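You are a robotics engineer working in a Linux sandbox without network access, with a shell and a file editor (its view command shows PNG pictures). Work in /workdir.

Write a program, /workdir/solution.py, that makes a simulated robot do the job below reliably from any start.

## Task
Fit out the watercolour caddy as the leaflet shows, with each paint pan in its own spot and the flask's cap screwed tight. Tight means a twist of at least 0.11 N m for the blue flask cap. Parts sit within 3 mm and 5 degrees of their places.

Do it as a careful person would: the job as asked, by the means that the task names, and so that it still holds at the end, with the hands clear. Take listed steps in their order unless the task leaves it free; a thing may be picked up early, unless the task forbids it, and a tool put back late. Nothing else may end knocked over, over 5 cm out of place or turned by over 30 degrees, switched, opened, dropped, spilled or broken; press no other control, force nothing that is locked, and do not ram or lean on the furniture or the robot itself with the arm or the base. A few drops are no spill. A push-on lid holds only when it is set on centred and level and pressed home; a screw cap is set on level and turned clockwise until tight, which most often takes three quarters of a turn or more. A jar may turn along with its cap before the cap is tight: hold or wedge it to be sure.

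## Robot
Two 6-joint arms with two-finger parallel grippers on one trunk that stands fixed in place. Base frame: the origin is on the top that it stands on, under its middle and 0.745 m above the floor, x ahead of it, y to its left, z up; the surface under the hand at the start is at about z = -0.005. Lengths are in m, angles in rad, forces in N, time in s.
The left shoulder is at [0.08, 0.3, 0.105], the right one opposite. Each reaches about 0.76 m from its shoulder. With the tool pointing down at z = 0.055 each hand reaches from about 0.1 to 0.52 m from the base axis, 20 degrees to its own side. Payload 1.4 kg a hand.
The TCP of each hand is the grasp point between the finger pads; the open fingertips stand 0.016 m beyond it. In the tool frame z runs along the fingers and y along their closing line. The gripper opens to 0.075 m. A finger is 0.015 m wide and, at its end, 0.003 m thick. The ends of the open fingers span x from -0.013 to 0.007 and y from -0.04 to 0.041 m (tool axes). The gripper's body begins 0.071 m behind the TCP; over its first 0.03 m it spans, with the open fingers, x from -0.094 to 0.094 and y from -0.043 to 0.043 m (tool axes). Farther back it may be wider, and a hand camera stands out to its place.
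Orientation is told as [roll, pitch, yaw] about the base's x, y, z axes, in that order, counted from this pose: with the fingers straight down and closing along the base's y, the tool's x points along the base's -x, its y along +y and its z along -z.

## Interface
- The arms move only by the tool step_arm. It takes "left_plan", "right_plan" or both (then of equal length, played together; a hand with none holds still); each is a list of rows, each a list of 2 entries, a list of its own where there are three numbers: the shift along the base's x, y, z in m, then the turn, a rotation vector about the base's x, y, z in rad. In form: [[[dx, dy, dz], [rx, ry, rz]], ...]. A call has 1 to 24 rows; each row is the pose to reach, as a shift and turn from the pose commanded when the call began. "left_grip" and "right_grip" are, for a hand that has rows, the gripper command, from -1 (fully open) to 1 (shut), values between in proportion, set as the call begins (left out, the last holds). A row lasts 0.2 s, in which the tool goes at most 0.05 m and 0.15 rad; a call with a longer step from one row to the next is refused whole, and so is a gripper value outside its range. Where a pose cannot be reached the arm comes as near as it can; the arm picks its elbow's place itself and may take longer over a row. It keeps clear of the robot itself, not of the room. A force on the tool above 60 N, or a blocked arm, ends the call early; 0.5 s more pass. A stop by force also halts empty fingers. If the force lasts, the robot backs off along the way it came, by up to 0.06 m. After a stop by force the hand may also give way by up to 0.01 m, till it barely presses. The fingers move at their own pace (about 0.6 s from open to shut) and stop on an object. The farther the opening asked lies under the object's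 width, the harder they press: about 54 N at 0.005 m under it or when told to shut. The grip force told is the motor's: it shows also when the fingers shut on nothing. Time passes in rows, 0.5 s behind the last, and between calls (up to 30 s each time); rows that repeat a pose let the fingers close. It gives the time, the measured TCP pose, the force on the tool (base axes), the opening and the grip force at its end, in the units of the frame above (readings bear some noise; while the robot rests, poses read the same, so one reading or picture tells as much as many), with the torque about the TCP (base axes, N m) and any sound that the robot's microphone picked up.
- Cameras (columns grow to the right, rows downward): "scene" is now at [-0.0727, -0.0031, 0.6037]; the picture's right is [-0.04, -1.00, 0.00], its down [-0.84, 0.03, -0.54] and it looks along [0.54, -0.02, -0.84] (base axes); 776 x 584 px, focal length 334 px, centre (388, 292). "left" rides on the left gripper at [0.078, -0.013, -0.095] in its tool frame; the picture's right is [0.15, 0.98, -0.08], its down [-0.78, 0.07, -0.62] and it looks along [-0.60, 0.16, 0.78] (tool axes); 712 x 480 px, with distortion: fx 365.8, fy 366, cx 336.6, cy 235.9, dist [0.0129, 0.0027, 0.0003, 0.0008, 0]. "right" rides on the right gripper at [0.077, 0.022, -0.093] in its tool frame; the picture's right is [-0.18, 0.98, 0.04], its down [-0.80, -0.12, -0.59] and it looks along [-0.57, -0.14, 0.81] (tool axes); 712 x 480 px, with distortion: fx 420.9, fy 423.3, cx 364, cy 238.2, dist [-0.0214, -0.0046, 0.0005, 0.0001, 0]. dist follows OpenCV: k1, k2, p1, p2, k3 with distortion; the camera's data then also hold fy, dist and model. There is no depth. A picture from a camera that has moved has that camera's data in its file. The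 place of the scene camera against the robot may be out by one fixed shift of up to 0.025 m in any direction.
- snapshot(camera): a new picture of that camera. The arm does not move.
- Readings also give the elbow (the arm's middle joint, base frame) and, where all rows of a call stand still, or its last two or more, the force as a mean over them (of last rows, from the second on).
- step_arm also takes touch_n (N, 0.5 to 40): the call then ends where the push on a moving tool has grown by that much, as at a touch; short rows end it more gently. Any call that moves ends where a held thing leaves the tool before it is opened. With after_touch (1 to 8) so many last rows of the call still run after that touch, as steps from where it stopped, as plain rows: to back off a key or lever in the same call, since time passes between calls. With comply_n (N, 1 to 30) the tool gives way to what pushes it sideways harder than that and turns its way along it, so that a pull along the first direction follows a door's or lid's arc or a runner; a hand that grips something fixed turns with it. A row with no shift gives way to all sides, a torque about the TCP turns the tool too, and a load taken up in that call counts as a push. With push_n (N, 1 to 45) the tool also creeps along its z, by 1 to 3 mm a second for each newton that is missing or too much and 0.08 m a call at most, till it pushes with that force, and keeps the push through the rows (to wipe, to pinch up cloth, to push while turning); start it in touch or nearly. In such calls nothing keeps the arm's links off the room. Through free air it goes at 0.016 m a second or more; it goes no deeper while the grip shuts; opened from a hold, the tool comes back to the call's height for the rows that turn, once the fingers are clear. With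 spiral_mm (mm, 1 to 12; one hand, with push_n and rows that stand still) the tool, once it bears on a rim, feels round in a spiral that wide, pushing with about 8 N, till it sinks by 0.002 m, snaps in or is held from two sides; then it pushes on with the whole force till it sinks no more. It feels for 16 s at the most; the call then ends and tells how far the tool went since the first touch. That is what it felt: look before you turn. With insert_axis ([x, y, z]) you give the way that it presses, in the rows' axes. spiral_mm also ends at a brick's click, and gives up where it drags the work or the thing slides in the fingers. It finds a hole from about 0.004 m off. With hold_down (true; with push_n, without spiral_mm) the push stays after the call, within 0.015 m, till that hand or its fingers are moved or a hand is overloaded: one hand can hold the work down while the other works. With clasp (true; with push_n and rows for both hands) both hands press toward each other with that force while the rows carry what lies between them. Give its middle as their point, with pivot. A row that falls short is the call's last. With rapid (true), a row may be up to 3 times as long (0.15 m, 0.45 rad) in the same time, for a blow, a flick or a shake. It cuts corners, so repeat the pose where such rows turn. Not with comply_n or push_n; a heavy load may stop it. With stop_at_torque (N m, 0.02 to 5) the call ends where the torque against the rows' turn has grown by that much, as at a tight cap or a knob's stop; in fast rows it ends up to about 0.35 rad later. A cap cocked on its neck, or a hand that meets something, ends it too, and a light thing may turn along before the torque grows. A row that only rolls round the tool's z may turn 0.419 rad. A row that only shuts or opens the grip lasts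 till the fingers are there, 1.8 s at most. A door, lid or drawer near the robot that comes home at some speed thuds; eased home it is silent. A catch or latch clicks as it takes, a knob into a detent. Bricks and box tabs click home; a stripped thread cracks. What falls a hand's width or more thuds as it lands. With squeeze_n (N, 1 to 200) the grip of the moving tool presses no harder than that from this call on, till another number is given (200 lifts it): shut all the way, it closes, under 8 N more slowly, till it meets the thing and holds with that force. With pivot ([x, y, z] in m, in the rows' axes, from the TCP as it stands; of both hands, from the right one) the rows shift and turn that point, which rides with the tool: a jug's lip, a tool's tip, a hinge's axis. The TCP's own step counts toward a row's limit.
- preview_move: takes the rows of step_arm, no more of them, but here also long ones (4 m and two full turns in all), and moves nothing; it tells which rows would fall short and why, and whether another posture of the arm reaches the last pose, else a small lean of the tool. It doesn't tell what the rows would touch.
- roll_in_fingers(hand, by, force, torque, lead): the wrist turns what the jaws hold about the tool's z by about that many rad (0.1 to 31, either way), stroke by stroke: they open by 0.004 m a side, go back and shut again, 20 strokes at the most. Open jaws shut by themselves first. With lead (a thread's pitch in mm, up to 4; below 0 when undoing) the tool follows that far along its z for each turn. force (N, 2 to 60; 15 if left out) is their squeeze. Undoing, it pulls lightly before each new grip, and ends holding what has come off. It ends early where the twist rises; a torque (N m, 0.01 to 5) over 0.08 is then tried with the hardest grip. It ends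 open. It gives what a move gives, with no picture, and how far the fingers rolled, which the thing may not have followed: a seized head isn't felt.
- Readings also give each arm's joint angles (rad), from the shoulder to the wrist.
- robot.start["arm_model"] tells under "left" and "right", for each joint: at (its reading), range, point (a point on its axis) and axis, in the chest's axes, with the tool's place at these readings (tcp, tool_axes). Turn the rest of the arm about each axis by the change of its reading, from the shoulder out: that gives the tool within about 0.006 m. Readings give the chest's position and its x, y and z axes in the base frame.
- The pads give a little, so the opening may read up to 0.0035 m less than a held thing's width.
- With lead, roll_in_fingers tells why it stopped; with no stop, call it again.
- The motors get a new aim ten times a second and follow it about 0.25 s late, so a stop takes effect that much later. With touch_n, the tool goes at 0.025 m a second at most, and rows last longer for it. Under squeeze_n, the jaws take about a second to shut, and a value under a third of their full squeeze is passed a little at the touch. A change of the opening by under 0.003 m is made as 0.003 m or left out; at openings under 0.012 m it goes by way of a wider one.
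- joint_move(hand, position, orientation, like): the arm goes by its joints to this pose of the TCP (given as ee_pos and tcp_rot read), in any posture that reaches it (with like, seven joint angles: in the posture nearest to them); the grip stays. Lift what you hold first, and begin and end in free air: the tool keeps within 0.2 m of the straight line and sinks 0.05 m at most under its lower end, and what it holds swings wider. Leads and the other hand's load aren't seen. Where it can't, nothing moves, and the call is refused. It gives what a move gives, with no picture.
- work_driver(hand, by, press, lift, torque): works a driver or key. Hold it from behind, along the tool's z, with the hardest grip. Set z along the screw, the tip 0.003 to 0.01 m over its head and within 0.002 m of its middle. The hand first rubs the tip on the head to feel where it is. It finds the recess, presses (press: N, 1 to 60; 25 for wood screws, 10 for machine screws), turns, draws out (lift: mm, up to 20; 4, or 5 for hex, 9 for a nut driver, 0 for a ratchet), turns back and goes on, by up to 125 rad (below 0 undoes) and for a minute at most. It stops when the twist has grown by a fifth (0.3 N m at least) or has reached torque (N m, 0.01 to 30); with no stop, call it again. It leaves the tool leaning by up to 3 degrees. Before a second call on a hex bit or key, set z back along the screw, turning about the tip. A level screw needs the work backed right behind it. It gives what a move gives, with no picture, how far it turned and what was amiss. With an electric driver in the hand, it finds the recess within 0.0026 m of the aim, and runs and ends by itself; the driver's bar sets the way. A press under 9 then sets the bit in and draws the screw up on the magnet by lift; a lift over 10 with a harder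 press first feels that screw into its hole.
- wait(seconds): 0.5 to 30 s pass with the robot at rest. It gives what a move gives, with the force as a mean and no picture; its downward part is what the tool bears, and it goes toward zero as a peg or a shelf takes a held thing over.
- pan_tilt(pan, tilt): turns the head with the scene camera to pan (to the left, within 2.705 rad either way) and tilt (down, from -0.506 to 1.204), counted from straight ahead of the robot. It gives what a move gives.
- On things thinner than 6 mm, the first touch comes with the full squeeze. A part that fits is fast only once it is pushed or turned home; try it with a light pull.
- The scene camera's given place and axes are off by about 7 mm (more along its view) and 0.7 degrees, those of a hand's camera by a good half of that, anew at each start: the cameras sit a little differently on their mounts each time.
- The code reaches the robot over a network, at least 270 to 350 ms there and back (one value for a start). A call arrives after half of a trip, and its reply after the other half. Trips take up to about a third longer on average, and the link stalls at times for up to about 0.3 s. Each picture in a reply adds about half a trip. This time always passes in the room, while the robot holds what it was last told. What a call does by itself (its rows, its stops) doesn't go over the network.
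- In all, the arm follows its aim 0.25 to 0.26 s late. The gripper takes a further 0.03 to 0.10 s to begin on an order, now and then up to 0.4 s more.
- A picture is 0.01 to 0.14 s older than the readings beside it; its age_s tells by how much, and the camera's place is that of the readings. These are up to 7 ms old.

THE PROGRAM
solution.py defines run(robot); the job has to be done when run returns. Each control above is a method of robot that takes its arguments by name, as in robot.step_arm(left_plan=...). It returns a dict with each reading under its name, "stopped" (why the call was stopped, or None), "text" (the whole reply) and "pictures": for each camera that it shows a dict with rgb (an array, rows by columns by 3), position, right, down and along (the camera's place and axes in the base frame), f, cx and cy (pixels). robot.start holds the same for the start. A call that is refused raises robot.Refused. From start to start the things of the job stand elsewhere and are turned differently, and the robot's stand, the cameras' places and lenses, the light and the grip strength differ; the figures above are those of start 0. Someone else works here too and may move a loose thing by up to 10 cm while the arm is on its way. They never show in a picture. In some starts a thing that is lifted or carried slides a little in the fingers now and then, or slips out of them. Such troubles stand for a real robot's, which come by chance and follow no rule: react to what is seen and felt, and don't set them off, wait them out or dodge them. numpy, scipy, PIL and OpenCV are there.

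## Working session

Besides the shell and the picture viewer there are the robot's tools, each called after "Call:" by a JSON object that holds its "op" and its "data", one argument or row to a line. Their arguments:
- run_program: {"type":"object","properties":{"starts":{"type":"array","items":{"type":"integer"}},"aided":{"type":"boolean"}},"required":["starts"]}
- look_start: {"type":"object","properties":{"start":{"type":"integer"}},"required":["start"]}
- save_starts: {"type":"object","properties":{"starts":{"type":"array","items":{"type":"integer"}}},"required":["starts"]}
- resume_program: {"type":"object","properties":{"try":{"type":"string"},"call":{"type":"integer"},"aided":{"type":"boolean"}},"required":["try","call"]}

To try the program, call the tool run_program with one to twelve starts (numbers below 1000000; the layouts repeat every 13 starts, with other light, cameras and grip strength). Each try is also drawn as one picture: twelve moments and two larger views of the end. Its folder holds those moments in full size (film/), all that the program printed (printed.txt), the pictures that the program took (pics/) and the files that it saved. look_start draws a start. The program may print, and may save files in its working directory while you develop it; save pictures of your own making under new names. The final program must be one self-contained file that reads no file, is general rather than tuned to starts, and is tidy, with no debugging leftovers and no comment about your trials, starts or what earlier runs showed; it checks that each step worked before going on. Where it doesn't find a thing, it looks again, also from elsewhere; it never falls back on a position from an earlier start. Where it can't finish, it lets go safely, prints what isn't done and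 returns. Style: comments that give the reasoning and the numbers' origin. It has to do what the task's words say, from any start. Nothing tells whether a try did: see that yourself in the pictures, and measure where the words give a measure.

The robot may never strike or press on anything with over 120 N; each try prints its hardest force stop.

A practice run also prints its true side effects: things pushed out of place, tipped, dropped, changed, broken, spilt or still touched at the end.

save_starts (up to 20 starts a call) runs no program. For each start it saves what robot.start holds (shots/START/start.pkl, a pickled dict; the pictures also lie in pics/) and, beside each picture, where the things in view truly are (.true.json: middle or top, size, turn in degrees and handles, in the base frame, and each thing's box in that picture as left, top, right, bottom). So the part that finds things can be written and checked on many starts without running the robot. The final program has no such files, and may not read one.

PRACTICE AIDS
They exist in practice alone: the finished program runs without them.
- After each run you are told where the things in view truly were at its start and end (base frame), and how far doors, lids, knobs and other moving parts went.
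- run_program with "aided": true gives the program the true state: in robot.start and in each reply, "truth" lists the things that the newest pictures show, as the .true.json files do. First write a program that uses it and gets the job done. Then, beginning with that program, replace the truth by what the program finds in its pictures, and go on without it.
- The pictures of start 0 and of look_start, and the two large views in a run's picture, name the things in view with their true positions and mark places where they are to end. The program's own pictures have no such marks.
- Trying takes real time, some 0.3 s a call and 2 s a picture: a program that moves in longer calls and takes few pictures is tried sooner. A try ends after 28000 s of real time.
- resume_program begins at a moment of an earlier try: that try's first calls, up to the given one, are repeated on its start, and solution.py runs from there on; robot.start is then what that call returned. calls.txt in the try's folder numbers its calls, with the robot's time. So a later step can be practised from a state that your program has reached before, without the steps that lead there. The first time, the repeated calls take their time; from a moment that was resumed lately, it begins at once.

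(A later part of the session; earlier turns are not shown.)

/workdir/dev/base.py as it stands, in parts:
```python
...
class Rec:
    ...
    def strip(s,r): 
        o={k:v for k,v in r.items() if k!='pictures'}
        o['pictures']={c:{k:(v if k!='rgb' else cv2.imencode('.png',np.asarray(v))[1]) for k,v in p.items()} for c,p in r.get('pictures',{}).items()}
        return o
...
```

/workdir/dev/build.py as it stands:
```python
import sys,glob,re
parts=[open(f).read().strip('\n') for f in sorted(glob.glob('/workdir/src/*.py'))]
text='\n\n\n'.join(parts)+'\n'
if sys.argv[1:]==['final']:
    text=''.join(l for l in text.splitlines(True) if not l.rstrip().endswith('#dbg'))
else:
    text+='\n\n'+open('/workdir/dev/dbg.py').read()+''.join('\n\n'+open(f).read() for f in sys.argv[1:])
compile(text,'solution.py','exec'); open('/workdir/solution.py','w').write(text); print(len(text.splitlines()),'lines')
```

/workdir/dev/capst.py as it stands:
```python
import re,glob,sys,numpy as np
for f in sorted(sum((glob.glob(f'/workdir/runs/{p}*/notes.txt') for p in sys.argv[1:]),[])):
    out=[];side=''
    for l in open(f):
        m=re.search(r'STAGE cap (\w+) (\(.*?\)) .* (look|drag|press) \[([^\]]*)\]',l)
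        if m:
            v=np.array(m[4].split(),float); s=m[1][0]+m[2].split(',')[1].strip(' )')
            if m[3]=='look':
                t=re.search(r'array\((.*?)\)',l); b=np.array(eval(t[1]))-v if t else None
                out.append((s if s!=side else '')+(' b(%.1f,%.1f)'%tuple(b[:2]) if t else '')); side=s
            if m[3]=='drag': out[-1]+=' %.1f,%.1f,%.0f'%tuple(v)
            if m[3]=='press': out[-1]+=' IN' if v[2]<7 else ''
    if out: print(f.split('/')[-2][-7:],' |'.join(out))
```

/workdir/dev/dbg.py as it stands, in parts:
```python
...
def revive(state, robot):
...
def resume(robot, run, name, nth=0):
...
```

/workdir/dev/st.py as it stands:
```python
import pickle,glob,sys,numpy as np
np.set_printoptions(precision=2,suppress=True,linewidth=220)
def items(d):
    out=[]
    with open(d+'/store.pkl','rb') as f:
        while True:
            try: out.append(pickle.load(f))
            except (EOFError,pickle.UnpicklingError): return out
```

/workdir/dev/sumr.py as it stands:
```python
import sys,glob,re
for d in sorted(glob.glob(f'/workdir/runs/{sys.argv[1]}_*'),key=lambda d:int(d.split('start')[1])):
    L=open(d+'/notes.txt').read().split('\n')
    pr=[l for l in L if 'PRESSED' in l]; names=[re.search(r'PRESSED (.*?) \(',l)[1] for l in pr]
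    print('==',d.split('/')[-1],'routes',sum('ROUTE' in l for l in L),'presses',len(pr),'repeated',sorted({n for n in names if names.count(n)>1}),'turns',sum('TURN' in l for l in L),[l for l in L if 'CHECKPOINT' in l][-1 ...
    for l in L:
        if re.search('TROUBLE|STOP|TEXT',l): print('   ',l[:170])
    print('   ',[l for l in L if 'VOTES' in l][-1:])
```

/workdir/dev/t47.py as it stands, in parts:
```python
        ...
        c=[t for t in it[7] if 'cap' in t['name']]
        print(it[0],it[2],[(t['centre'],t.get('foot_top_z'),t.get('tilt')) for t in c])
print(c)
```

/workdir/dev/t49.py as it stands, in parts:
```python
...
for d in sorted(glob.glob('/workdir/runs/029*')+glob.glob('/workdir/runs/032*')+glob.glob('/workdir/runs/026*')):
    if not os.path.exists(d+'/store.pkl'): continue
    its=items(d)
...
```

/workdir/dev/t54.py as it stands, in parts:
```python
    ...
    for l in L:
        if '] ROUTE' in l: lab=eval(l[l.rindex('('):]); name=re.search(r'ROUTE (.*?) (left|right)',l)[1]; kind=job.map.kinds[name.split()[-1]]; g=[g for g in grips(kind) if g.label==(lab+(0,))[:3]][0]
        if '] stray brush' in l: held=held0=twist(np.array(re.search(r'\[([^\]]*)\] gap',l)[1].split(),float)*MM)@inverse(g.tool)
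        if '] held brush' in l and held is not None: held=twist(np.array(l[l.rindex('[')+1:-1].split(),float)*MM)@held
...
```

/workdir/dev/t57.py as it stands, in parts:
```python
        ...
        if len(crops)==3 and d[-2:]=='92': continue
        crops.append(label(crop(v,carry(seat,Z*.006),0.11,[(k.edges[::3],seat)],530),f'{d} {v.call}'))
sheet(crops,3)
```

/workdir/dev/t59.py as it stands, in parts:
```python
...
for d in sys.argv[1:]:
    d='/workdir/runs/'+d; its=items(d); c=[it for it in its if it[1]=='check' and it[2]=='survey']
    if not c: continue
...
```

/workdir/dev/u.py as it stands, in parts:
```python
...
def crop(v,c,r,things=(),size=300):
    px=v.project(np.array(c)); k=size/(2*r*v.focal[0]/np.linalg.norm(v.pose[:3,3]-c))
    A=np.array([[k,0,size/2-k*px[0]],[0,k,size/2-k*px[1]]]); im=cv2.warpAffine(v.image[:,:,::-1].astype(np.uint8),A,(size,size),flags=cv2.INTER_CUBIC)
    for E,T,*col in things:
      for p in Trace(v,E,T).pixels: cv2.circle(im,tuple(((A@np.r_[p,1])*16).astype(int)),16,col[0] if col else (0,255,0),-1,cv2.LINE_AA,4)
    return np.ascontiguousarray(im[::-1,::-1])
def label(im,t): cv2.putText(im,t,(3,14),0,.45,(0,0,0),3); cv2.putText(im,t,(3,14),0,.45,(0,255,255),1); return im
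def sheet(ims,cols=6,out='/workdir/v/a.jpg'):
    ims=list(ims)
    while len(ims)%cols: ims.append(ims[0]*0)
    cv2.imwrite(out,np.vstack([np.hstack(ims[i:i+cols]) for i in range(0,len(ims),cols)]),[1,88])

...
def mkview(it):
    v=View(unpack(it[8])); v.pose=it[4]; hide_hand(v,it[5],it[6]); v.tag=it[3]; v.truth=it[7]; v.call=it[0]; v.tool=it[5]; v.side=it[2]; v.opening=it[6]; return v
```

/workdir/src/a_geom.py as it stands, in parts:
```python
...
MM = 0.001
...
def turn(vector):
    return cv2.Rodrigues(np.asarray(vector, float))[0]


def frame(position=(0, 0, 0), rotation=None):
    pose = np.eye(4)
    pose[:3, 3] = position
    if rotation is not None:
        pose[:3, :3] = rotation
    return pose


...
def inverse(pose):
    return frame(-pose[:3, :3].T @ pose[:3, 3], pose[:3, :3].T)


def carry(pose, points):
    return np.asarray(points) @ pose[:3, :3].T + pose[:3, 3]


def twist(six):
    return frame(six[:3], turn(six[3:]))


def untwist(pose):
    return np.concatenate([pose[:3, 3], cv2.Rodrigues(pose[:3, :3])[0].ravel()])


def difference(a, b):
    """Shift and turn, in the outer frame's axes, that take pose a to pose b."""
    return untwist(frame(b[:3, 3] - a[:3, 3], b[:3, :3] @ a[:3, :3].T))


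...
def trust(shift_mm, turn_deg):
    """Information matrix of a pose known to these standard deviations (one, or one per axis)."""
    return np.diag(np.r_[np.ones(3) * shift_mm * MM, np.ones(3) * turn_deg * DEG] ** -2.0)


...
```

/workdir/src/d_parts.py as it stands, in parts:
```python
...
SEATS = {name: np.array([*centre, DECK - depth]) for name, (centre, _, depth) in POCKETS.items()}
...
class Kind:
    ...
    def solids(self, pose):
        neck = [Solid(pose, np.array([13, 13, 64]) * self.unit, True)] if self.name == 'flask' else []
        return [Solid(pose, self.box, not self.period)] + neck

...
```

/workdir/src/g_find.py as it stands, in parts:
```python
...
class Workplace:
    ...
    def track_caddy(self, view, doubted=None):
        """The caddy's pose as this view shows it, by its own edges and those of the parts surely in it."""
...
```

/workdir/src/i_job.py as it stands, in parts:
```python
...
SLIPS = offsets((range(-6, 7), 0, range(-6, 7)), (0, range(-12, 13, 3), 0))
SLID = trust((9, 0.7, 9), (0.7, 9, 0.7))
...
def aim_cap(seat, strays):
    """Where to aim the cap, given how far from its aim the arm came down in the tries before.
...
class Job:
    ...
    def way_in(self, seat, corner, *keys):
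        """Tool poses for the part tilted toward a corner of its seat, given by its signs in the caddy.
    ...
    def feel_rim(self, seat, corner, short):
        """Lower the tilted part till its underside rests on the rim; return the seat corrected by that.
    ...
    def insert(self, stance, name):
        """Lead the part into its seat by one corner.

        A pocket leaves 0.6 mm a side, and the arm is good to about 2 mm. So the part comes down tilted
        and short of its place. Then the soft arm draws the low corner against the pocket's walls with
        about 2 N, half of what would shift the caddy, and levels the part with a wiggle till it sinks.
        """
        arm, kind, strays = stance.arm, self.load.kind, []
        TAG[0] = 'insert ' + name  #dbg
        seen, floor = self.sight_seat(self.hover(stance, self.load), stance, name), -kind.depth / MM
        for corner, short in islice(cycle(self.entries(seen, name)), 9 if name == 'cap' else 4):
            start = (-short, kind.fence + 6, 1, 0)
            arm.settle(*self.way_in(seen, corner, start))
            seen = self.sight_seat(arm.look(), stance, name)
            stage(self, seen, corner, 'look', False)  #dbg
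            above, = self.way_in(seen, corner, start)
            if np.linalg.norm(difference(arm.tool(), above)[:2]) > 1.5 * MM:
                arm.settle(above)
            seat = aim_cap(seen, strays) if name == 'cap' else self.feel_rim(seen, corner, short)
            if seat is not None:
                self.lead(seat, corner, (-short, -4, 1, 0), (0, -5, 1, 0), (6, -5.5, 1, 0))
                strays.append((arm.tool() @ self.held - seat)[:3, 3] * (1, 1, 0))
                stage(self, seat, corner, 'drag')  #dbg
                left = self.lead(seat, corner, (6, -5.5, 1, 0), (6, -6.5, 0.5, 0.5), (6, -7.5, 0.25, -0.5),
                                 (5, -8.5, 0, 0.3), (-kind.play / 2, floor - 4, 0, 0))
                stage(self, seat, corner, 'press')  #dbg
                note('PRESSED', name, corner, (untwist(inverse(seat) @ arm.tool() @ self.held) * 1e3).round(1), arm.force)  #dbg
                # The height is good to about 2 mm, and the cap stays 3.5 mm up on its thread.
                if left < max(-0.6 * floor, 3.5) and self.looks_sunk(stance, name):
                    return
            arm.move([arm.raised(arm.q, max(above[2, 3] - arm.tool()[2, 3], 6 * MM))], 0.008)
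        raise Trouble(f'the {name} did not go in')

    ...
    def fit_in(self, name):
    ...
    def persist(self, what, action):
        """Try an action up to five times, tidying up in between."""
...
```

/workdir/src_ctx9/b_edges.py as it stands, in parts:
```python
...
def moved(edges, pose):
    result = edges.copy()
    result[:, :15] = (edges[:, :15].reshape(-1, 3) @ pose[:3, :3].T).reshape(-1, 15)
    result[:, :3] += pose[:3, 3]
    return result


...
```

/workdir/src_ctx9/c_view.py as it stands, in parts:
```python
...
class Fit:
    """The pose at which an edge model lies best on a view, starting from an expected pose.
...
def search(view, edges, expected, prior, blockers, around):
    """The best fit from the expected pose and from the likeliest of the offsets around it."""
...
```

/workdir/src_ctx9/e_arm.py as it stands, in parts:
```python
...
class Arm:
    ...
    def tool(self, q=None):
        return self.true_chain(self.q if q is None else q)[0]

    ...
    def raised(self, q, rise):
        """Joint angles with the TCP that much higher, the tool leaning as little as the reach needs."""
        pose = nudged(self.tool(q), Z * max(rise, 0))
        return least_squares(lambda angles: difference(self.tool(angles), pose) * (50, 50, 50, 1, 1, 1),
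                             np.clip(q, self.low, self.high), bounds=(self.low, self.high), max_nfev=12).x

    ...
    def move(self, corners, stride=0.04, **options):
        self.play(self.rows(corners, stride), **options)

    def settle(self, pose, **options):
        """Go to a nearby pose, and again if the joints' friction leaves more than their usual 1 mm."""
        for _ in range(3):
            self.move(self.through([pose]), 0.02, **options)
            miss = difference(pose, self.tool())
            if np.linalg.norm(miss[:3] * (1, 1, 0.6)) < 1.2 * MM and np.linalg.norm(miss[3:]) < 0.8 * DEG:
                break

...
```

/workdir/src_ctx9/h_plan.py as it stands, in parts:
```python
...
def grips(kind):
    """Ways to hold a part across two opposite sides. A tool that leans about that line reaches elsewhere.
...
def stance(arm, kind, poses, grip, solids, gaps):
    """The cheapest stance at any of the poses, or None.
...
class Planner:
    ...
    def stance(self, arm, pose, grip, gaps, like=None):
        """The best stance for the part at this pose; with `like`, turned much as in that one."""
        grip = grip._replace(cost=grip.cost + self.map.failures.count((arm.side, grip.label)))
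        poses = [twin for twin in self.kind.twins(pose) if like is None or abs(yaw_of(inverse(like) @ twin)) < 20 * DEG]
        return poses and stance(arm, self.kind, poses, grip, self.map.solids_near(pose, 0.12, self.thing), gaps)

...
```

Call:
{"op": "run_program", "data": {
  "starts": [96],
  "aided": true
}}

```text
start 96: the program ran to its end; ended at 2130 s after 1006 calls; force stops 0; side effects: none; picture: runs/044_start96/film.png
truly, at the start (base frame, m): walnut watercolour caddy middle [0.24, 0.164, 0.025], turned -85.0 degrees; black pan rack middle [0.39, 0.174, 0.016], turned 95.0 degrees; black pan rack middle [0.42, -0.199, 0.016], turned 98.0 degrees; yellow paint pan middle [0.237, -0.133, 0.016], turned 136.0 degrees; orange paint pan middle [0.254, 0.379, 0.016], turned -172.0 degrees; purple paint pan middle [0.296, -0.145, 0.016], turned 21.0 degrees; blue paint pan middle [0.348, -0.151, 0.016], turned -1.0 degrees; teal paint pan middle [0.232, -0.203, 0.016], turned 95.0 degrees; beige paint pan middle [0.371, -0.099, 0.016], turned 128.0 degrees; brown paint pan middle [0.299, -0.205, 0.016], turned -29.0 degrees; grey paint pan middle [0.21, 0.353, 0.016], turned 133.0 degrees; black paint pan middle [0.337, 0.364, 0.016], turned 114.0 degrees; square water flask middle [0.349, -0.258, 0.04], turned 0.0 degrees; small rinsing cup middle [0.431, -0.337, 0.027], turned 77.0 degrees; twin mixing dish middle [0.269, -0.331, 0.017], turned -50.0 degrees; pink block eraser middle [0.363, -0.317, 0.017], turned -28.0 degrees
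truly, at the end (base frame, m): walnut watercolour caddy middle [0.241, 0.164, 0.025], turned -85.0 degrees; black pan rack middle [0.31, 0.216, 0.03], turned 95.0 degrees; black pan rack middle [0.253, 0.211, 0.03], turned -85.0 degrees; yellow paint pan middle [0.305, 0.282, 0.04], turned 95.0 degrees; orange paint pan middle [0.307, 0.256, 0.04], turned 95.0 degrees; red paint pan middle [0.309, 0.229, 0.04], turned 95.0 degrees; pink paint pan middle [0.311, 0.203, 0.04], turned 95.0 degrees; purple paint pan middle [0.313, 0.177, 0.04], turned -85.0 degrees; blue paint pan middle [0.316, 0.15, 0.04], turned 95.0 degrees; teal paint pan middle [0.247, 0.277, 0.04], turned 95.0 degrees; green paint pan middle [0.25, 0.251, 0.04], turned -85.0 degrees; beige paint pan middle [0.252, 0.224, 0.04], turned 95.0 degrees; brown paint pan middle [0.254, 0.199, 0.04], turned -85.0 degrees; grey paint pan middle [0.256, 0.172, 0.04], turned 95.0 degrees; black paint pan middle [0.258, 0.146, 0.04], turned -85.0 degrees; square water flask middle [0.316, 0.074, 0.047], turned 4.0 degrees
While fitting the near rack: the left arm was stopped: stopped in row 5 (left hand): the held thing left the tool; the commanded pose is now the measured one.
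While fitting the blue pan: the right arm was stopped: stopped in row 7 (right hand): the held thing left the tool; the commanded pose is now the measured one.
While fitting the cap: the cap did not go in.
The cap is tight at 0.24 N m.
The caddy is fitted out.
```

```bash
cd /workdir && python3 dev/sumr.py 044 | cut -c1-150 | grep -v "TEXT\|STOP"| head; python3 dev/capst.py 044; grep -B7 -A1 "TEXT stopped" runs/044_start96/notes.txt | grep -v STOP | cut -c1-190; grep "SEATED brush\|SUNK brush" runs/044_start96/notes.txt | cut -c1-130; grep -h "STAGE cap\|held cap\|ROUTE cap\|] caddy" runs/044_start96/notes.txt | grep -B2 "STAGE cap.*look" | cut -c1-150 | head -44
```

```text
== 044_start96 routes 29 presses 33 repeated ['cap', 'cup'] turns 33 ['[982] CHECKPOINT brush cpu 109 t 2068']
    [159] TROUBLE the left arm was stopped: stopped in row 5 (left hand): the held thing left the tool; the commanded pose is now the measured one
    [355] TROUBLE the right arm was stopped: stopped in row 7 (right hand): the held thing left the tool; the commanded pose is now the measured one
    [700] TROUBLE the cap did not go in
    ['[1000] VOTES [5. 7. 6. 7. 6. 7. 6. 6. 6. 6. 6. 6. 7. 7. 6. 5. 6.]']
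start96 r0.25 0.4,1.4,13 | 1.6,1.7,12 | 2.8,1.1,12 | 2.2,2.0,12 | 3.2,0.9,12 | 2.2,3.2,12 | 4.5,4.9,13 | 4.0,2.9,13 | 3.1,4.7,11 |l0 0.3,0.6,12 | -0.9,0.2,12 | 0.3,-0.3,11 | -0.4,0.3,7 IN
[153] track rack 0.953 0.875 [-0.7 -2.8  3.9 -7.7 -5.1  2.5] z 3.9
[153] COLOUR rack None
[154] play left 5 True [ 0.6 -0.2  2.4  3.1  1.   2.2] [-0.6  1.3 -0.5  5.2  1.1  1.6] [-0.5 -0.7  0.1] w 55.0
[155] play left 4 True [ 3.3  1.8 -1.6  3.1  1.9 -1.6] [-1.  -0.2 -0.2  3.7 -0.5 -4.9] [-0.2  0.9  0.2] w 52.3
[156] play left 5 False [ 0.1  5.2 -3.3 -1.7  0.7 -1.5] [ 0.5 -1.  -1.   0.5 -0.5 -1.6] [ 0.3 -2.5  0.7] w 52.3
[158] grip left w 40.2 [-0.6  0.4  0.4] [-0.02  0.01 -0.01]
[158] stray rack [ 0.2 -0.  -1.1 -0.   1.6 -0. ] gap 0.006 cost 0.445 dw -0.4
[159] TEXT stopped in row 5 (left hand): the held thing left the tool; the commanded pose is now the measured one
--
[350] track blue pan 0.763 1.0 [  0.5   1.4  -1.9  -0.5 -16.  -13.6] z -1.9
[350] COLOUR blue pan (np.float64(0.05525041634193192), array([ 0.055, 13.049]))
[350] track beige pan 0.772 1.0 [ 0.3  0.5 -1.6 -1.1  3.3 -2.5] z -1.6
[351] play right 6 True [ 1.6  1.1  0.2  1.2 -0.5  1.4] [-0.7  0.3 -0.4 -0.9  2.3  0.1] [-1.6 -0.6 -0.1] w 51.9
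[352] play right 5 False [ 0.4  2.  -1.9  2.3 -1.   2.2] [-0.3  0.2 -0.2 -0.5  2.6 -1.8] [ 1.2  0.6 -0.2] w 33.5
[354] grip right w 20.7 [-0.3 -0.2  0.2] [0.   0.   0.02]
[354] stray blue pan [-0.1 -0.  -0.1  0.  -1.8 -0. ] gap 0.006 cost 0.465 dw -0.6
[355] TEXT stopped in row 7 (right hand): the held thing left the tool; the commanded pose is now the measured one
[973] SUNK brush [-0.5  1.  -0.9 -8.9  8.6  1.6] ('TRUE', array([ 0.2,  2. , -0.5]), 90)
[982] SEATED brush 0.66 1.0 off 2.602 [-0.3  2.5  0.1  3.  -0.   7.3] None
[982] SEATED brush 0.754 1.0 off 2.24 [-0.5  1.8  0.1  6.   0.2 13. ] None
[982] SEATED brush 0.643 1.0 off 2.333 [-0.4  2.1  0.1  3.7  0.  10.3] None
[1000] SEATED brush 0.735 0.849 off 2.298 [ 0.1  2.2  0.1  0.3  0.  10. ] None
[1000] SEATED brush 0.73 0.901 off 1.882 [ 0.   1.8 -0.1  2.5 -0.   7. ] None
[1000] SEATED brush 0.715 0.875 off 2.379 [ 0.   2.2 -0.   4.3  0.  10.7] None
[1000] SEATED brush 0.668 0.537 off 2.318 [-2.2  0.8 -0.  -1.1 -0.  -1.3] None
[1000] SEATED brush 0.695 1.0 off 1.602 [-0.1  1.5 -0.   1.8 -0.   7.1] None
[1000] SEATED brush 0.763 0.711 off 0.85 [ 0.   0.8 -0.  -0.2  0.   2.8] None
[650] held cap 0.916 0.574 [ 0.1  0.1 -0.2 -0.3  3.7  0. ]
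[650] caddy 0.771 1038 [-0.1  0.4 -1.4 -1.8  8.8  0.7]
[650] STAGE cap right (0, 0.25, 0) (0, 0) look [-0.6 -1.  19.2] None [0.  1.4 0. ]
--
[655] held cap 0.908 0.574 [-0.2  0.  -0.4  0.8 34.1 -0.3]
[655] caddy 0.763 1035 [ 0.2  0.2 -0.7 -0.8  7.7  0.9]
[655] STAGE cap right (0, 0.25, 0) (0, 0) look [ 0.3 -0.2 19.3] None [-0.3 -1.8 -1.2]
--
[660] held cap 0.834 0.593 [-0.4  0.  -0.  -1.8 34.8  0.6]
[660] caddy 0.763 1031 [-0.7  0.5 -0.4  1.6  9.8  0.8]
[660] STAGE cap right (0, 0.25, 0) (0, 0) look [ 0.4 -1.  19.5] None [ 0.  -0.5 -0.8]
--
[665] held cap 0.835 0.593 [-0.5 -0.1 -0.  -4.1 61.2  1.6]
[665] caddy 0.777 978 [ 1.3 -0.3 -1.  -0.3  9.  -1.5]
[665] STAGE cap right (0, 0.25, 0) (0, 0) look [-0.5  0.  18.9] None [ 0.1 -0.8 -0.8]
--
[670] held cap 0.735 0.6 [-0.3 -0.  -0.7 -1.6 68.9  0.7]
[670] caddy 0.767 969 [ 0.2  0.3 -0.9 -0.7  9.3 -1.4]
[670] STAGE cap right (0, 0.25, 0) (0, 0) look [-0.6 -1.3 17.2] None [ 0.  -0.2 -0.4]
--
[675] held cap 0.836 0.6 [-0.2  0.1 -0.5 -3.8 55.3  1.7]
[675] caddy 0.773 961 [ 1.1 -0.4 -0.1  1.3  9.8 -2.6]
[675] STAGE cap right (0, 0.25, 0) (0, 0) look [-0.6 -0.2 17.5] None [ 0.  -0.7 -0.3]
--
[680] held cap 0.87 0.618 [-0.4 -0.2  0.1 -2.6 51.8  1.7]
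[680] caddy 0.739 964 [-1.5  0.1 -0.7  1.  10.6  3.3]
[680] STAGE cap right (0, 0.25, 0) (0, 0) look [ 1.7 -1.2 19. ] None [-0.6 -0.8 -0.8]
--
[688] held cap 0.859 0.618 [-0.3  0.  -0.1 -0.7 53.4  0.4]
[688] caddy 0.734 965 [-0.5 -0.4 -1.5 -2.7  8.2 -0.7]
[688] STAGE cap right (0, 0.25, 0) (0, 0) look [ 0.5 -0.1 18.7] None [-0.5 -1.5 -0.5]
--
[694] held cap 0.78 0.6 [-0.   0.3 -0.8 -1.  59.9  0.1]
[694] caddy 0.734 956 [ 3.   0.1 -0.1  1.4  4.  -7.2]
[694] STAGE cap right (0, 0.25, 0) (0, 0) look [-3.1 -0.7 16.6] None [0.6 0.6 0.3]
--
[734] held cap 0.844 0.574 [ 0.1 -0.  -0.1 -0.2  3.   0. ]
[734] caddy 0.665 647 [-0.4 -0.3  0.3 -4.6 -5.5 -0.2]
[734] STAGE cap left (0, 0, 0) (0, 0) look [-0.7  0.5 18.9] None [ 0.4 -0.5  0.1]
--
[739] held cap 0.917 0.537 [ 0.1 -0.1 -0.1 -0.4 -3.9  0. ]
[739] caddy 0.659 648 [ 0.7 -0.9  0.  -7.6 -9.5  1. ]
[739] STAGE cap left (0, 0, 0) (0, 0) look [-1.1  1.  16.8] None [0.2 0.  0.4]
--
```

```bash
cd /workdir/dev && cat > t60.py <<'EOF'
from u import *
import re
S=[]
for d in sys.argv[1:]:
    d='/workdir/runs/'+d; its=items(d); V={it[0]:it for it in its if it[1]=='view'}; out=[]
    ck=[it for it in its if it[1]=='check' and it[2]=='flask']
    if not ck: continue
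    job=revive(ck[0][3],None)
    if not getattr(job,'truth0',None): continue
    for l in open(d+'/notes.txt'):
        if '] ROUTE' in l: lab=eval(l[l.rindex('('):]); name=re.search(r'ROUTE (.*?) (left|right)',l)[1]; kind=job.map.kinds[name.split()[-1]]; g=[g for g in grips(kind) if g.label==(lab+(0,))[:3]][0]
        if '] stray cap' in l: held=twist(np.array(re.search(r'\[([^\]]*)\] gap',l)[1].split(),float)*MM)@inverse(g.tool)
        if '] held cap' in l: held=twist(np.array(l[l.rindex('[')+1:-2].split(),float)*MM)@held
        m=re.search(r'\[(\d+)\] STAGE cap (\w+) (\(.*?\)) .* look \[([^\]]*)\]',l)
        if m:
            it=V[int(m[1])]; T={t['name']:t for t in it[7]}; c=[t for t in job.truth0 if 'caddy' in t['name']][0]
            cap=[t for n,t in T.items() if 'cap' in n]; fl=[t for n,t in T.items() if 'water flask' in n]
            if cap and fl:
                tr=(np.array(cap[0]['centre'])-fl[0]['centre'])@turn(Z*np.radians(c['yaw']+90))*1e3; tr[2]=(cap[0]['foot_top_z'][0]-fl[0]['foot_top_z'][0]-51.3*job.map.unit)*1e3
                out.append((m[2][0]+m[3].split(',')[1].strip(' )'),tr-np.array(m[4].split(),float))); S.append((d[-11:],out[-1][0],it,ck[0][3],held,tr,out[-1][1]))
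    for s in dict.fromkeys(o[0] for o in out):
        A=np.array([o[1] for o in out if o[0]==s]); print(d[-11:],s,len(A),A.mean(0).round(1),A.std(0).round(1))
pickle.dump(S,open('t60.pkl','wb'))
EOF
python3 t60.py $(ls -la ../runs/0[234]*/store.pkl | awk '$5>8e6{print $9}' | sed 's#../runs/##; s#/store.pkl##' | tail -34) 2>&1 | head -40
```

```text
024_start69 l0 1 [-0.2 -0.1  0.7] [0. 0. 0.]
025_start71 l0 1 [ 0.3 -0.1  0.2] [0. 0. 0.]
026_start73 r0 1 [-0.3 -0.2  0.4] [0. 0. 0.]
026_start75 r-0.25 2 [0.6 0.6 1. ] [0.1 0.3 0.1]
026_start76 r0 1 [-0.5 -0.4  0.5] [0. 0. 0.]
029_start79 r0 2 [1.2 0.3 0.4] [0.1 0.1 0.1]
029_start80 r-0.25 3 [-0.7  0.4  2. ] [0.2 0.3 0.3]
029_start81 r-0.25 1 [-0.1 -0.5 -0.1] [0. 0. 0.]
029_start82 l0 3 [1.  0.4 2. ] [0.8 0.4 0.9]
030_start84 l0 1 [-0.4 -0.5  0.8] [0. 0. 0.]
32_start110 l0 1 [1.  1.2 1.1] [0. 0. 0.]
041_start88 l0 1 [3.9 2.6 7. ] [0. 0. 0.]
042_start88 l0 5 [ 0.6 -0.1  1.3] [0.8 0.2 0.2]
043_start93 r-0.25 1 [-1.1  0.5  1.9] [0. 0. 0.]
043_start94 l0 3 [0.6 0.1 1.9] [0.4 0.2 0.3]
043_start95 l0 1 [-1.1 -0.1  0.2] [0. 0. 0.]
043_start96 l0 1 [-0.1 -1.9 -0.3] [0. 0. 0.]
```

```bash
cd /workdir/dev && cat > t61.py <<'EOF'
from u import *
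import u,re; u.note=lambda *a:None
d='/workdir/runs/'+sys.argv[1]; its=items(d); V={it[0]:it for it in its if it[1]=='view'}; crops=[]
job=revive([it for it in its if it[1]=='check' and it[2]=='flask'][0][3],None); m=job.map; m.things=[t for t in m.things if t.name!='cap']; fl=m.kinds['flask']
for l in open(d+'/notes.txt'):
    if '] ROUTE' in l: lab=eval(l[l.rindex('('):]); name=re.search(r'ROUTE (.*?) (left|right)',l)[1]; kind=job.map.kinds[name.split()[-1]]; g=[g for g in grips(kind) if g.label==(lab+(0,))[:3]][0]
    if '] stray cap' in l: held=twist(np.array(re.search(r'\[([^\]]*)\] gap',l)[1].split(),float)*MM)@inverse(g.tool)
    if '] held cap' in l: held=twist(np.array(l[l.rindex('[')+1:-2].split(),float)*MM)@held
    if 'STAGE cap' in l and ' look ' in l:
        v=mkview(V[int(l[1:l.index(']')])]); C=m.track_caddy(v); seat=C@frame(SEATS['flask']*m.unit); P=v.tool@held
        f=Fit(v,fl.seated_edges,seat,trust((2,2,.5),(.3,.3,2)),kind.solids(P)); g=search(v,moved(kind.edges,held),v.tool,SLID,(),SLIPS)
        print(v.call,v.side,'flask',round(f.quality,2),f.count,(untwist(inverse(seat)@f.pose)*1e3).round(1),'cap wide',round(g.quality,2),(untwist(inverse(v.tool)@g.pose)*1e3).round(1)[::2])
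        if v.call in map(int,sys.argv[2:]): crops.append(label(crop(v,carry(P,-Z*.008),0.04,[(kind.edges,P),(fl.seated_edges,seat,(0,0,255))],500),f'{v.call}'))
sheet(crops,3)
EOF
python3 t61.py 044_start96 650 665 688 734 739 744 | head -20
```

```text
650 right flask 0.37 48 [-0.6 -1.  -0.2  4.1  3.1 51.6] cap wide 0.92 [ 0.1 -0.1  2. ]
655 right flask 0.41 50 [-0.4 -1.  -0.2  3.9  3.5 53.4] cap wide 0.89 [ 0.1 -0.1  7.2]
660 right flask 0.52 51 [-0.5 -0.9 -0.3  3.8  4.2 51. ] cap wide 0.8 [0.  0.  6.4]
665 right flask 0.62 57 [-0.5 -0.8 -0.3  2.7  3.5 41.6] cap wide 0.87 [ 0.1 -0.1  8.5]
670 right flask 0.51 52 [-0.5 -0.9 -0.3  3.5  3.9 37.9] cap wide 0.82 [ 0.2 -0.7 23.6]
675 right flask 0.76 62 [-0.4 -0.6 -0.2  3.9  3.  25.1] cap wide 0.84 [ 0.  -0.   7.7]
680 right flask 0.62 77 [-0.3 -0.6 -0.   2.2  0.5 37.3] cap wide 0.87 [ 0.  -0.1  5.5]
688 right flask 0.61 79 [-0.4 -0.6 -0.   2.   0.1 38. ] cap wide 0.89 [ 0.  -0.2  6. ]
694 right flask 0.73 71 [-0.4 -0.5 -0.   5.2  2.2 22.5] cap wide 0.8 [ 0.2 -0.5  6.6]
734 left flask 0.83 45 [ -0.8  -1.4  -0.1   0.9  -1.7 -10. ] cap wide 0.84 [0.  0.  0.7]
739 left flask 0.87 46 [ -0.3  -1.   -0.    0.9  -1.1 -12.7] cap wide 0.89 [-0.  -0.  -1.2]
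744 left flask 0.8 45 [ -0.3  -1.1  -0.1   0.8  -1.6 -12. ] cap wide 0.87 [-0.  -0.  -0.8]
750 left flask 0.86 47 [-0.3 -1.2 -0.   1.  -1.5 -9.7] cap wide 0.85 [-0.  -0.  -2.3]
```

View /workdir/v/a.jpg

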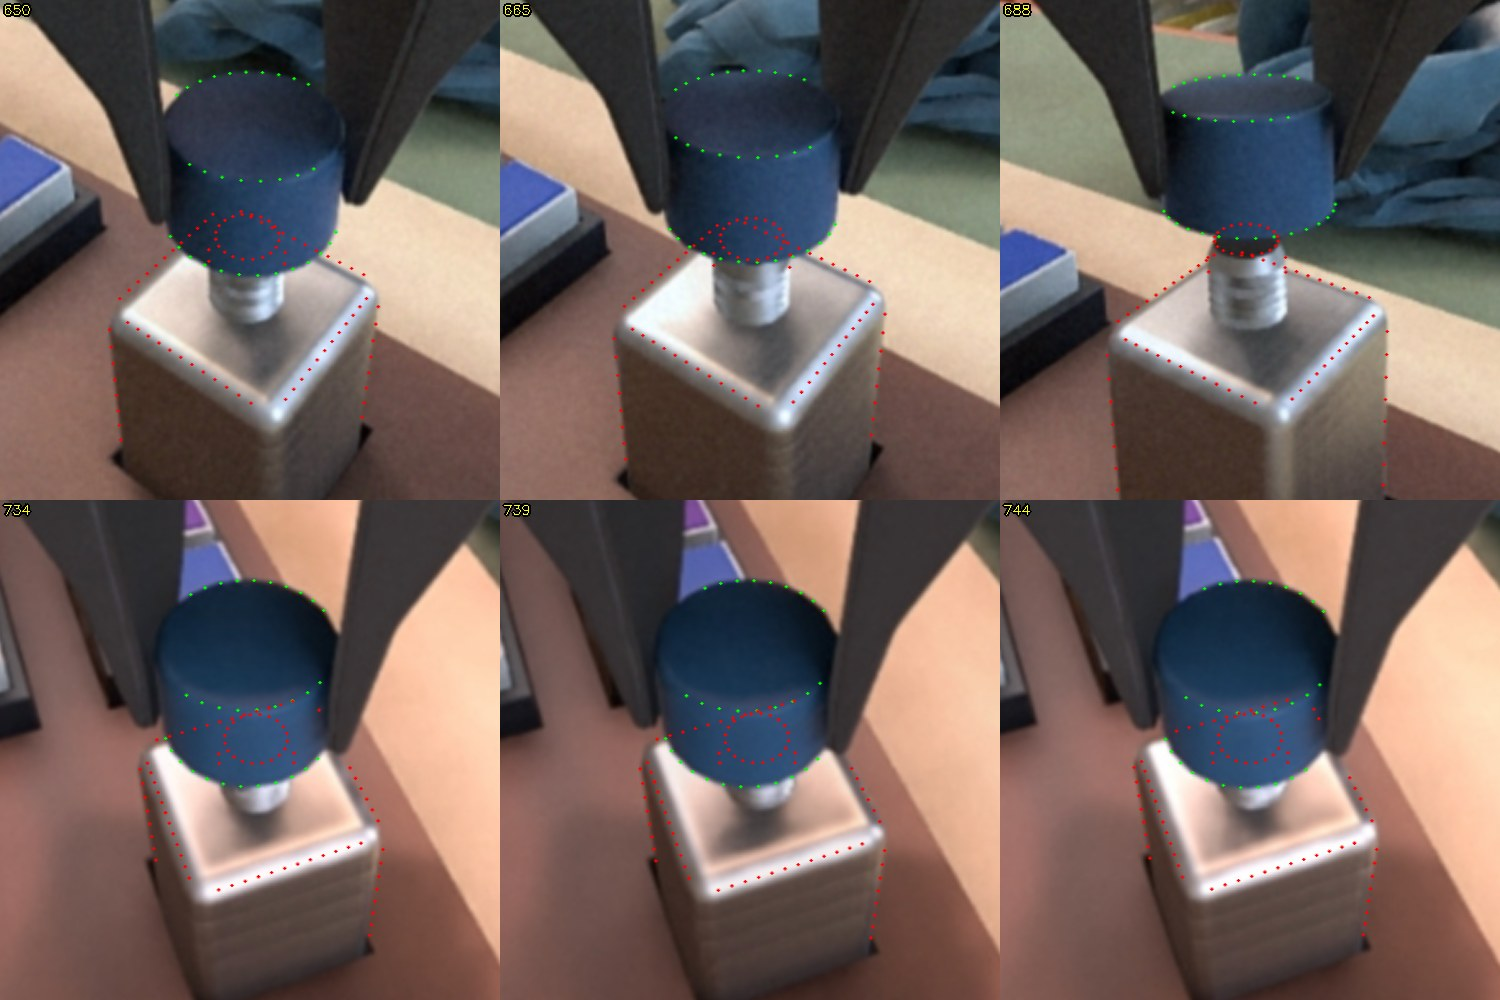

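```bash
cd /workdir && python3 - <<'EOF'
import sys; sys.path.insert(0,'/workdir/dev'); from ed import *
sub('i_job.py',"""            above, = self.way_in(seen, corner, start)
            if np.linalg.norm(difference(arm.tool(), above)[:2]) > 1.5 * MM:
                arm.settle(above)
            seat = aim_cap(seen, strays) if name == 'cap' else self.feel_rim(seen, corner, short)
""","""            aim = aim_cap(seen, strays) if name == 'cap' else seen
            above, = self.way_in(aim, corner, start)
            if np.linalg.norm(difference(arm.tool(), above)[:2]) > (0.7 if name == 'cap' else 1.5) * MM:
                arm.settle(above)
            seat = aim if name == 'cap' else self.feel_rim(aim, corner, short)
""")
sub('i_job.py',"9 if name == 'cap' else 4)","6 if name == 'cap' else 4)")
sub('i_job.py',"(-kind.play / 2, floor","(-kind.play, floor")
EOF
grep "CHECKPOINT" runs/044_start96/notes.txt | tail -9; cat dev/x5.py; cat > dev/x7.py <<'EOF'
def run(robot):
    job = resume(robot, RUN, 'flask')
    job.undone = ['cap']
    job.map.failures = []
    job.persist('cap', lambda: job.fit_in('cap'))
Job.screw = lambda *a: None
Job.check = lambda *a: None
EOF
echo "RUN='044_start96'" > dev/xr.py; python3 dev/build.py dev/x7.py dev/xr.py
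```

```text
[581] CHECKPOINT grey pan cpu 92 t 1212
[608] CHECKPOINT black pan cpu 93 t 1265
[639] CHECKPOINT flask cpu 94 t 1323
[700] CHECKPOINT trouble cpu 97 t 1449
[834] CHECKPOINT cap cpu 102 t 1760
[874] CHECKPOINT eraser cpu 104 t 1844
[916] CHECKPOINT dish cpu 105 t 1932
[950] CHECKPOINT cup cpu 107 t 1998
[982] CHECKPOINT brush cpu 109 t 2068
def run(robot):
    job = resume(robot, '015_start52', 'flask')
    for t in job.map.things: t.failures = []; t.doubtful = False
    job.robot.pan_tilt(pan=2.0, tilt=0.0); job.robot.snapshot(camera='scene')
    go(job, STEPS[-5:])
1910 lines
```

```bash
cd /workdir && cat >> dev/x7.py <<'EOF'
_insert = Job.insert
def _many(self, stance, name):
    for i in range(6):
        _insert(self, stance, name)
        if i < 5: stance.arm.move([stance.arm.raised(stance.arm.q, r * MM) for r in (10, 20)], 0.008)
Job.insert = _many
EOF
python3 dev/build.py dev/x7.py dev/xr.py
```

```text
1916 lines
```

Call:
{"op": "resume_program", "data": {
  "try": "044_start96",
  "call": 639,
  "aided": true
}}

```text
start 96: the program ran to its end; ended at 1532 s after 117 calls; force stops 0; side effects: none; picture: runs/045_start96/film.png
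truly, at the start (base frame, m): walnut watercolour caddy middle [0.24, 0.164, 0.025], turned -85.0 degrees; black pan rack middle [0.39, 0.174, 0.016], turned 95.0 degrees; black pan rack middle [0.42, -0.199, 0.016], turned 98.0 degrees; yellow paint pan middle [0.237, -0.133, 0.016], turned 136.0 degrees; orange paint pan middle [0.254, 0.379, 0.016], turned -172.0 degrees; purple paint pan middle [0.296, -0.145, 0.016], turned 21.0 degrees; blue paint pan middle [0.348, -0.151, 0.016], turned -1.0 degrees; teal paint pan middle [0.232, -0.203, 0.016], turned 95.0 degrees; beige paint pan middle [0.371, -0.099, 0.016], turned 128.0 degrees; brown paint pan middle [0.299, -0.205, 0.016], turned -29.0 degrees; grey paint pan middle [0.21, 0.353, 0.016], turned 133.0 degrees; black paint pan middle [0.337, 0.364, 0.016], turned 114.0 degrees; square water flask middle [0.349, -0.258, 0.04], turned 0.0 degrees; small rinsing cup middle [0.431, -0.337, 0.027], turned 77.0 degrees; twin mixing dish middle [0.269, -0.331, 0.017], turned -50.0 degrees; pink block eraser middle [0.363, -0.317, 0.017], turned -28.0 degrees
truly, at the end (base frame, m): walnut watercolour caddy middle [0.241, 0.164, 0.025], turned -85.0 degrees; black pan rack middle [0.31, 0.216, 0.03], turned 95.0 degrees; black pan rack middle [0.253, 0.211, 0.03], turned -85.0 degrees; yellow paint pan middle [0.304, 0.282, 0.04], turned 95.0 degrees; orange paint pan middle [0.307, 0.256, 0.04], turned 95.0 degrees; red paint pan middle [0.309, 0.23, 0.04], turned 95.0 degrees; pink paint pan middle [0.311, 0.203, 0.04], turned 95.0 degrees; purple paint pan middle [0.313, 0.177, 0.04], turned -85.0 degrees; blue paint pan middle [0.316, 0.151, 0.04], turned 95.0 degrees; teal paint pan middle [0.247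, 0.277, 0.04], turned 95.0 degrees; green paint pan middle [0.25, 0.251, 0.04], turned -85.0 degrees; beige paint pan middle [0.252, 0.224, 0.04], turned 95.0 degrees; brown paint pan middle [0.254, 0.199, 0.04], turned -85.0 degrees; grey paint pan middle [0.256, 0.172, 0.04], turned 95.0 degrees; black paint pan middle [0.258, 0.146, 0.04], turned -85.0 degrees; square water flask middle [0.316, 0.074, 0.047], turned 5.0 degrees
```

```bash
cd /workdir && python3 dev/capst.py 045; n=$(grep -n "STAGE cap" runs/045_start96/notes.txt | head -1 | cut -d: -f1); tail -n +$n runs/045_start96/notes.txt | grep "play\|STAGE" | cut -c1-150 | head -30
```

```text
start96 r0.25 0.9,1.6,12 | -0.3,-0.8,6 IN | -2.9,-1.6,17 IN | 2.1,1.1,18 | -0.3,-0.3,5 IN | -1.8,-1.3,6 IN | -0.8,-0.3,19 | -1.8,-1.4,5 IN | 4.7,5.1,18 | 1.1,2.4,7 IN
[649] STAGE cap right (0, 0.25, 0) (0, 0) look [-0.1  0.2 18.3] None [0.6 1.2 0.7]
[650] play right 10 False [  0.6 -11.  -10.    3.   -0.5   0.9] [ 0.6  1.5  7.5 15.1 -9.4 -0.2] [-0.4  0.5  3.7] w 25.4
[650] STAGE cap right (0, 0.25, 0) (0, 0) drag [ 0.9  1.6 12.5]  [-0.4  0.5  3.7]
[651] play right 16 False [  1.4 -31.3 -19.7  11.7  -1.4  -1.5] [  0.4   2.1  18.8  32.6 -21.1   3.3] [-0.1 -1.2  4.2] w 25.4
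[651] STAGE cap right (0, 0.25, 0) (0, 0) press [ 0.9  2.5 12.3]  [-0.1 -1.2  4.2]
[652] play right 5 True [ -2.   10.5 -13.4   6.3   0.   -0. ] [ 1.5  0.6 -1.  -2.8  1.9 -2. ] [0.1 0.3 0.2] w 25.4
[653] play right 5 True [ -0.7   6.3 -10.6   0.2  -3.3  -1.3] [1.1 1.9 0.1 4.8 0.1 1.5] [0.6 2.4 0.9] w 25.4
[654] play right 4 True [  0.4   9.5 -10.6   6.4   2.7   0.7] [ 0.6  0.5 -1.4 -5.7  1.  -1. ] [1.8 0.7 1.3] w 25.4
[655] STAGE cap right (0, 0.25, 0) (0, 0) look [ 0.4 -0.9 17.4] None [1.8 0.7 1.3]
[656] play right 5 True [ 1.4  6.   3.5 -0.3  4.5  0. ] [-0.3 -0.6 -3.6 -9.9  1.6 -0. ] [-0.4 -1.8 -0.6] w 25.4
[657] play right 4 True [-1.  -5.9  3.5 -0.6  3.4  0.1] [ 0.5 -1.1  1.6  0.6 -4.3 -2.1] [-1.8 -1.6  0. ] w 25.4
[658] play right 4 True [-0.1 -7.2  3.6 -1.   3.4  0.1] [ 0.2 -0.8  2.1  2.  -5.2 -1.3] [-0.4  0.1 -0.3] w 25.4
[659] play right 10 False [-0.6 -2.5  0.3  3.4 -0.6 -0.1] [-0.3 -0.8  0.9 -0.6  1.1 -0.3] [-1.3 -0.3  0.8] w 25.4
[659] STAGE cap right (0, 0.25, 0) (0, 0) drag [-0.3 -0.8  6.1]  [-1.3 -0.3  0.8]
[660] play right 16 False [  0.3 -18.2 -17.   20.7   1.7  -7.3] [ -0.   -0.8  12.1   9.5 -11.2   6.7] [-0.4 -0.6  5. ] w 25.4
[660] STAGE cap right (0, 0.25, 0) (0, 0) press [ 0.1 -0.7  5.8]  [-0.4 -0.6  5. ]
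[664] play right 7 True [-0.   7.   4.8  1.9  0.  -2. ] [ -0.7  -1.2  -4.5 -11.6   7.1   1.9] [ 1.2  0.1 -0.7] w 25.4
[665] play right 7 True [-0.1 -3.6  6.8 -2.6  1.1 -0.9] [-0.2 -0.7 -0.2 -1.3 -0.7  0.5] [-0.5 -0.7 -1.4] w 25.4
[667] play right 7 True [-1.1  3.7 -4.5  9.5  2.   2.2] [-0.1 -1.4 -0.7 -7.7  3.8 -3.8] [-0.6 -0.1  0.9] w 25.4
[668] play right 4 True [ 2.6 -0.3  4.5  4.5  3.9 -3.7] [-1.5 -1.5 -1.4 -9.9  0.8  4.8] [-0.6  1.3  0.4] w 25.4
[669] play right 4 True [ 0.7 -1.4  4.5  4.5  3.6 -3.6] [-0.8 -2.  -0.9 -8.9  0.4  2.7] [1.7 1.6 2.3] w 25.4
[670] STAGE cap right (0, 0.25, 0) (0, 0) look [-1.5 -1.4 18.1] None [1.7 1.6 2.3]
[671] play right 4 True [1.2 0.9 0.7 8.1 0.6 0.6] [-1.5 -1.5 -0.9 -8.2  5.1  0.4] [-0.4  0.   0.8] w 25.4
[672] play right 4 True [3.2 0.  0.7 6.1 0.6 0.8] [-2.  -0.6 -0.5 -5.7  3.6  2.2] [-0.4  1.2  1.1] w 25.4
[673] play right 4 True [3.2 1.  0.7 8.1 0.6 1.2] [-2.3 -0.9 -1.  -8.1  5.4  1.8] [-0.2  0.7  0.9] w 25.4
[674] play right 10 False [  2.9 -25.3  -5.3  19.6   0.5   1.6] [-2.9 -2.  11.7  9.2 -6.2  1.3] [-2.4 -0.4  2.1] w 25.4
[674] STAGE cap right (0, 0.25, 0) (0, 0) drag [-2.9 -1.6 16.8]  [-2.4 -0.4  2.1]
[675] play right 16 False [  2.4 -16.8 -17.5  27.2  -2.1  -6.8] [-2.  -1.  11.3  5.5 -4.2  9.5] [ 0.1 -0.9  4.9] w 25.4
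[675] STAGE cap right (0, 0.25, 0) (0, 0) press [-2.  -0.7  5.1]  [ 0.1 -0.9  4.9]
[679] play right 7 True [ 2.   2.2 -2.   1.9 -0.   0. ] [-0.7  0.5 -0.4 -1.7  1.1  2. ] [-0.2  0.1 -1.3] w 25.4
```

```bash
cd /workdir && ls && ls src dev && wc -l src/* && cat dev/build.py | head -60
```

```text
dev
final_v1.py
pics
runs
shots
solution.py
src
src_ctx4
src_ctx5
src_ctx6
src_ctx7
src_ctx8
src_ctx9
start0
v
dev:
P.pkl
base.py
build.py
cad.pkl
capst.py
cmap.py
col.pkl
colours.pkl
d_parts_G.py
dbg.py
e1.py
e2.py
ed.py
fake.py
fin.py
fing.pkl
last.py
map_39.pkl
map_40.pkl
map_41.pkl
map_42.pkl
map_43.pkl
map_44.pkl
map_45.pkl
map_47.pkl
map_48.pkl
map_49.pkl
mont.py
obs.pkl
pic.py
pic2.py
seated.py
seg.sh
st.py
stg.sh
sumr.py
t1.py
t10.py
t11.py
t12.py
t13.py
t14.py
t15.py
t16.py
t17.py
t18.py
t19.py
t2.py
t20.py
t21.py
t22.py
t23.py
t24.py
t25.py
t26.py
t27.py
t28.py
t29.py
t3.py
t30.py
t31.py
t32.py
t33.py
t34.py
t35.py
t36.py
t37.py
t38.py
t39.py
t4.py
t40.py
t41.py
t42.py
t43.py
t44.py
t45.py
t46.py
t47.py
t48.py
t49.py
t5.py
t50.py
t51.py
t52.pkl
t52.py
t53.pkl
t53.py
t54.pkl
t54.py
t55.py
t56.pkl
t56.py
t57.py
t58.pkl
t58.py
t59.py
t6.py
t60.pkl
t60.py
t61.py
t7.py
t8.py
t9.py
things.pkl
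truth.pkl
u.py
viewposes.pkl
vis0.py
x1.py
x2.py
x3.py
x4.py
x5.py
x6.py
x7.py
xr.py

src:
a_geom.py
b_edges.py
c_view.py
d_parts.py
e_arm.py
f_calib.py
g_find.py
h_plan.py
i_job.py
  125 src/a_geom.py
   73 src/b_edges.py
  205 src/c_view.py
  149 src/d_parts.py
  221 src/e_arm.py
  125 src/f_calib.py
  260 src/g_find.py
  128 src/h_plan.py
  511 src/i_job.py
 1797 total
import sys,glob,re
parts=[open(f).read().strip('\n') for f in sorted(glob.glob('/workdir/src/*.py'))]
text='\n\n\n'.join(parts)+'\n'
if sys.argv[1:]==['final']:
    text=''.join(l for l in text.splitlines(True) if not l.rstrip().endswith('#dbg'))
else:
    text+='\n\n'+open('/workdir/dev/dbg.py').read()+''.join('\n\n'+open(f).read() for f in sys.argv[1:])
compile(text,'solution.py','exec'); open('/workdir/solution.py','w').write(text); print(len(text.splitlines()),'lines')
```

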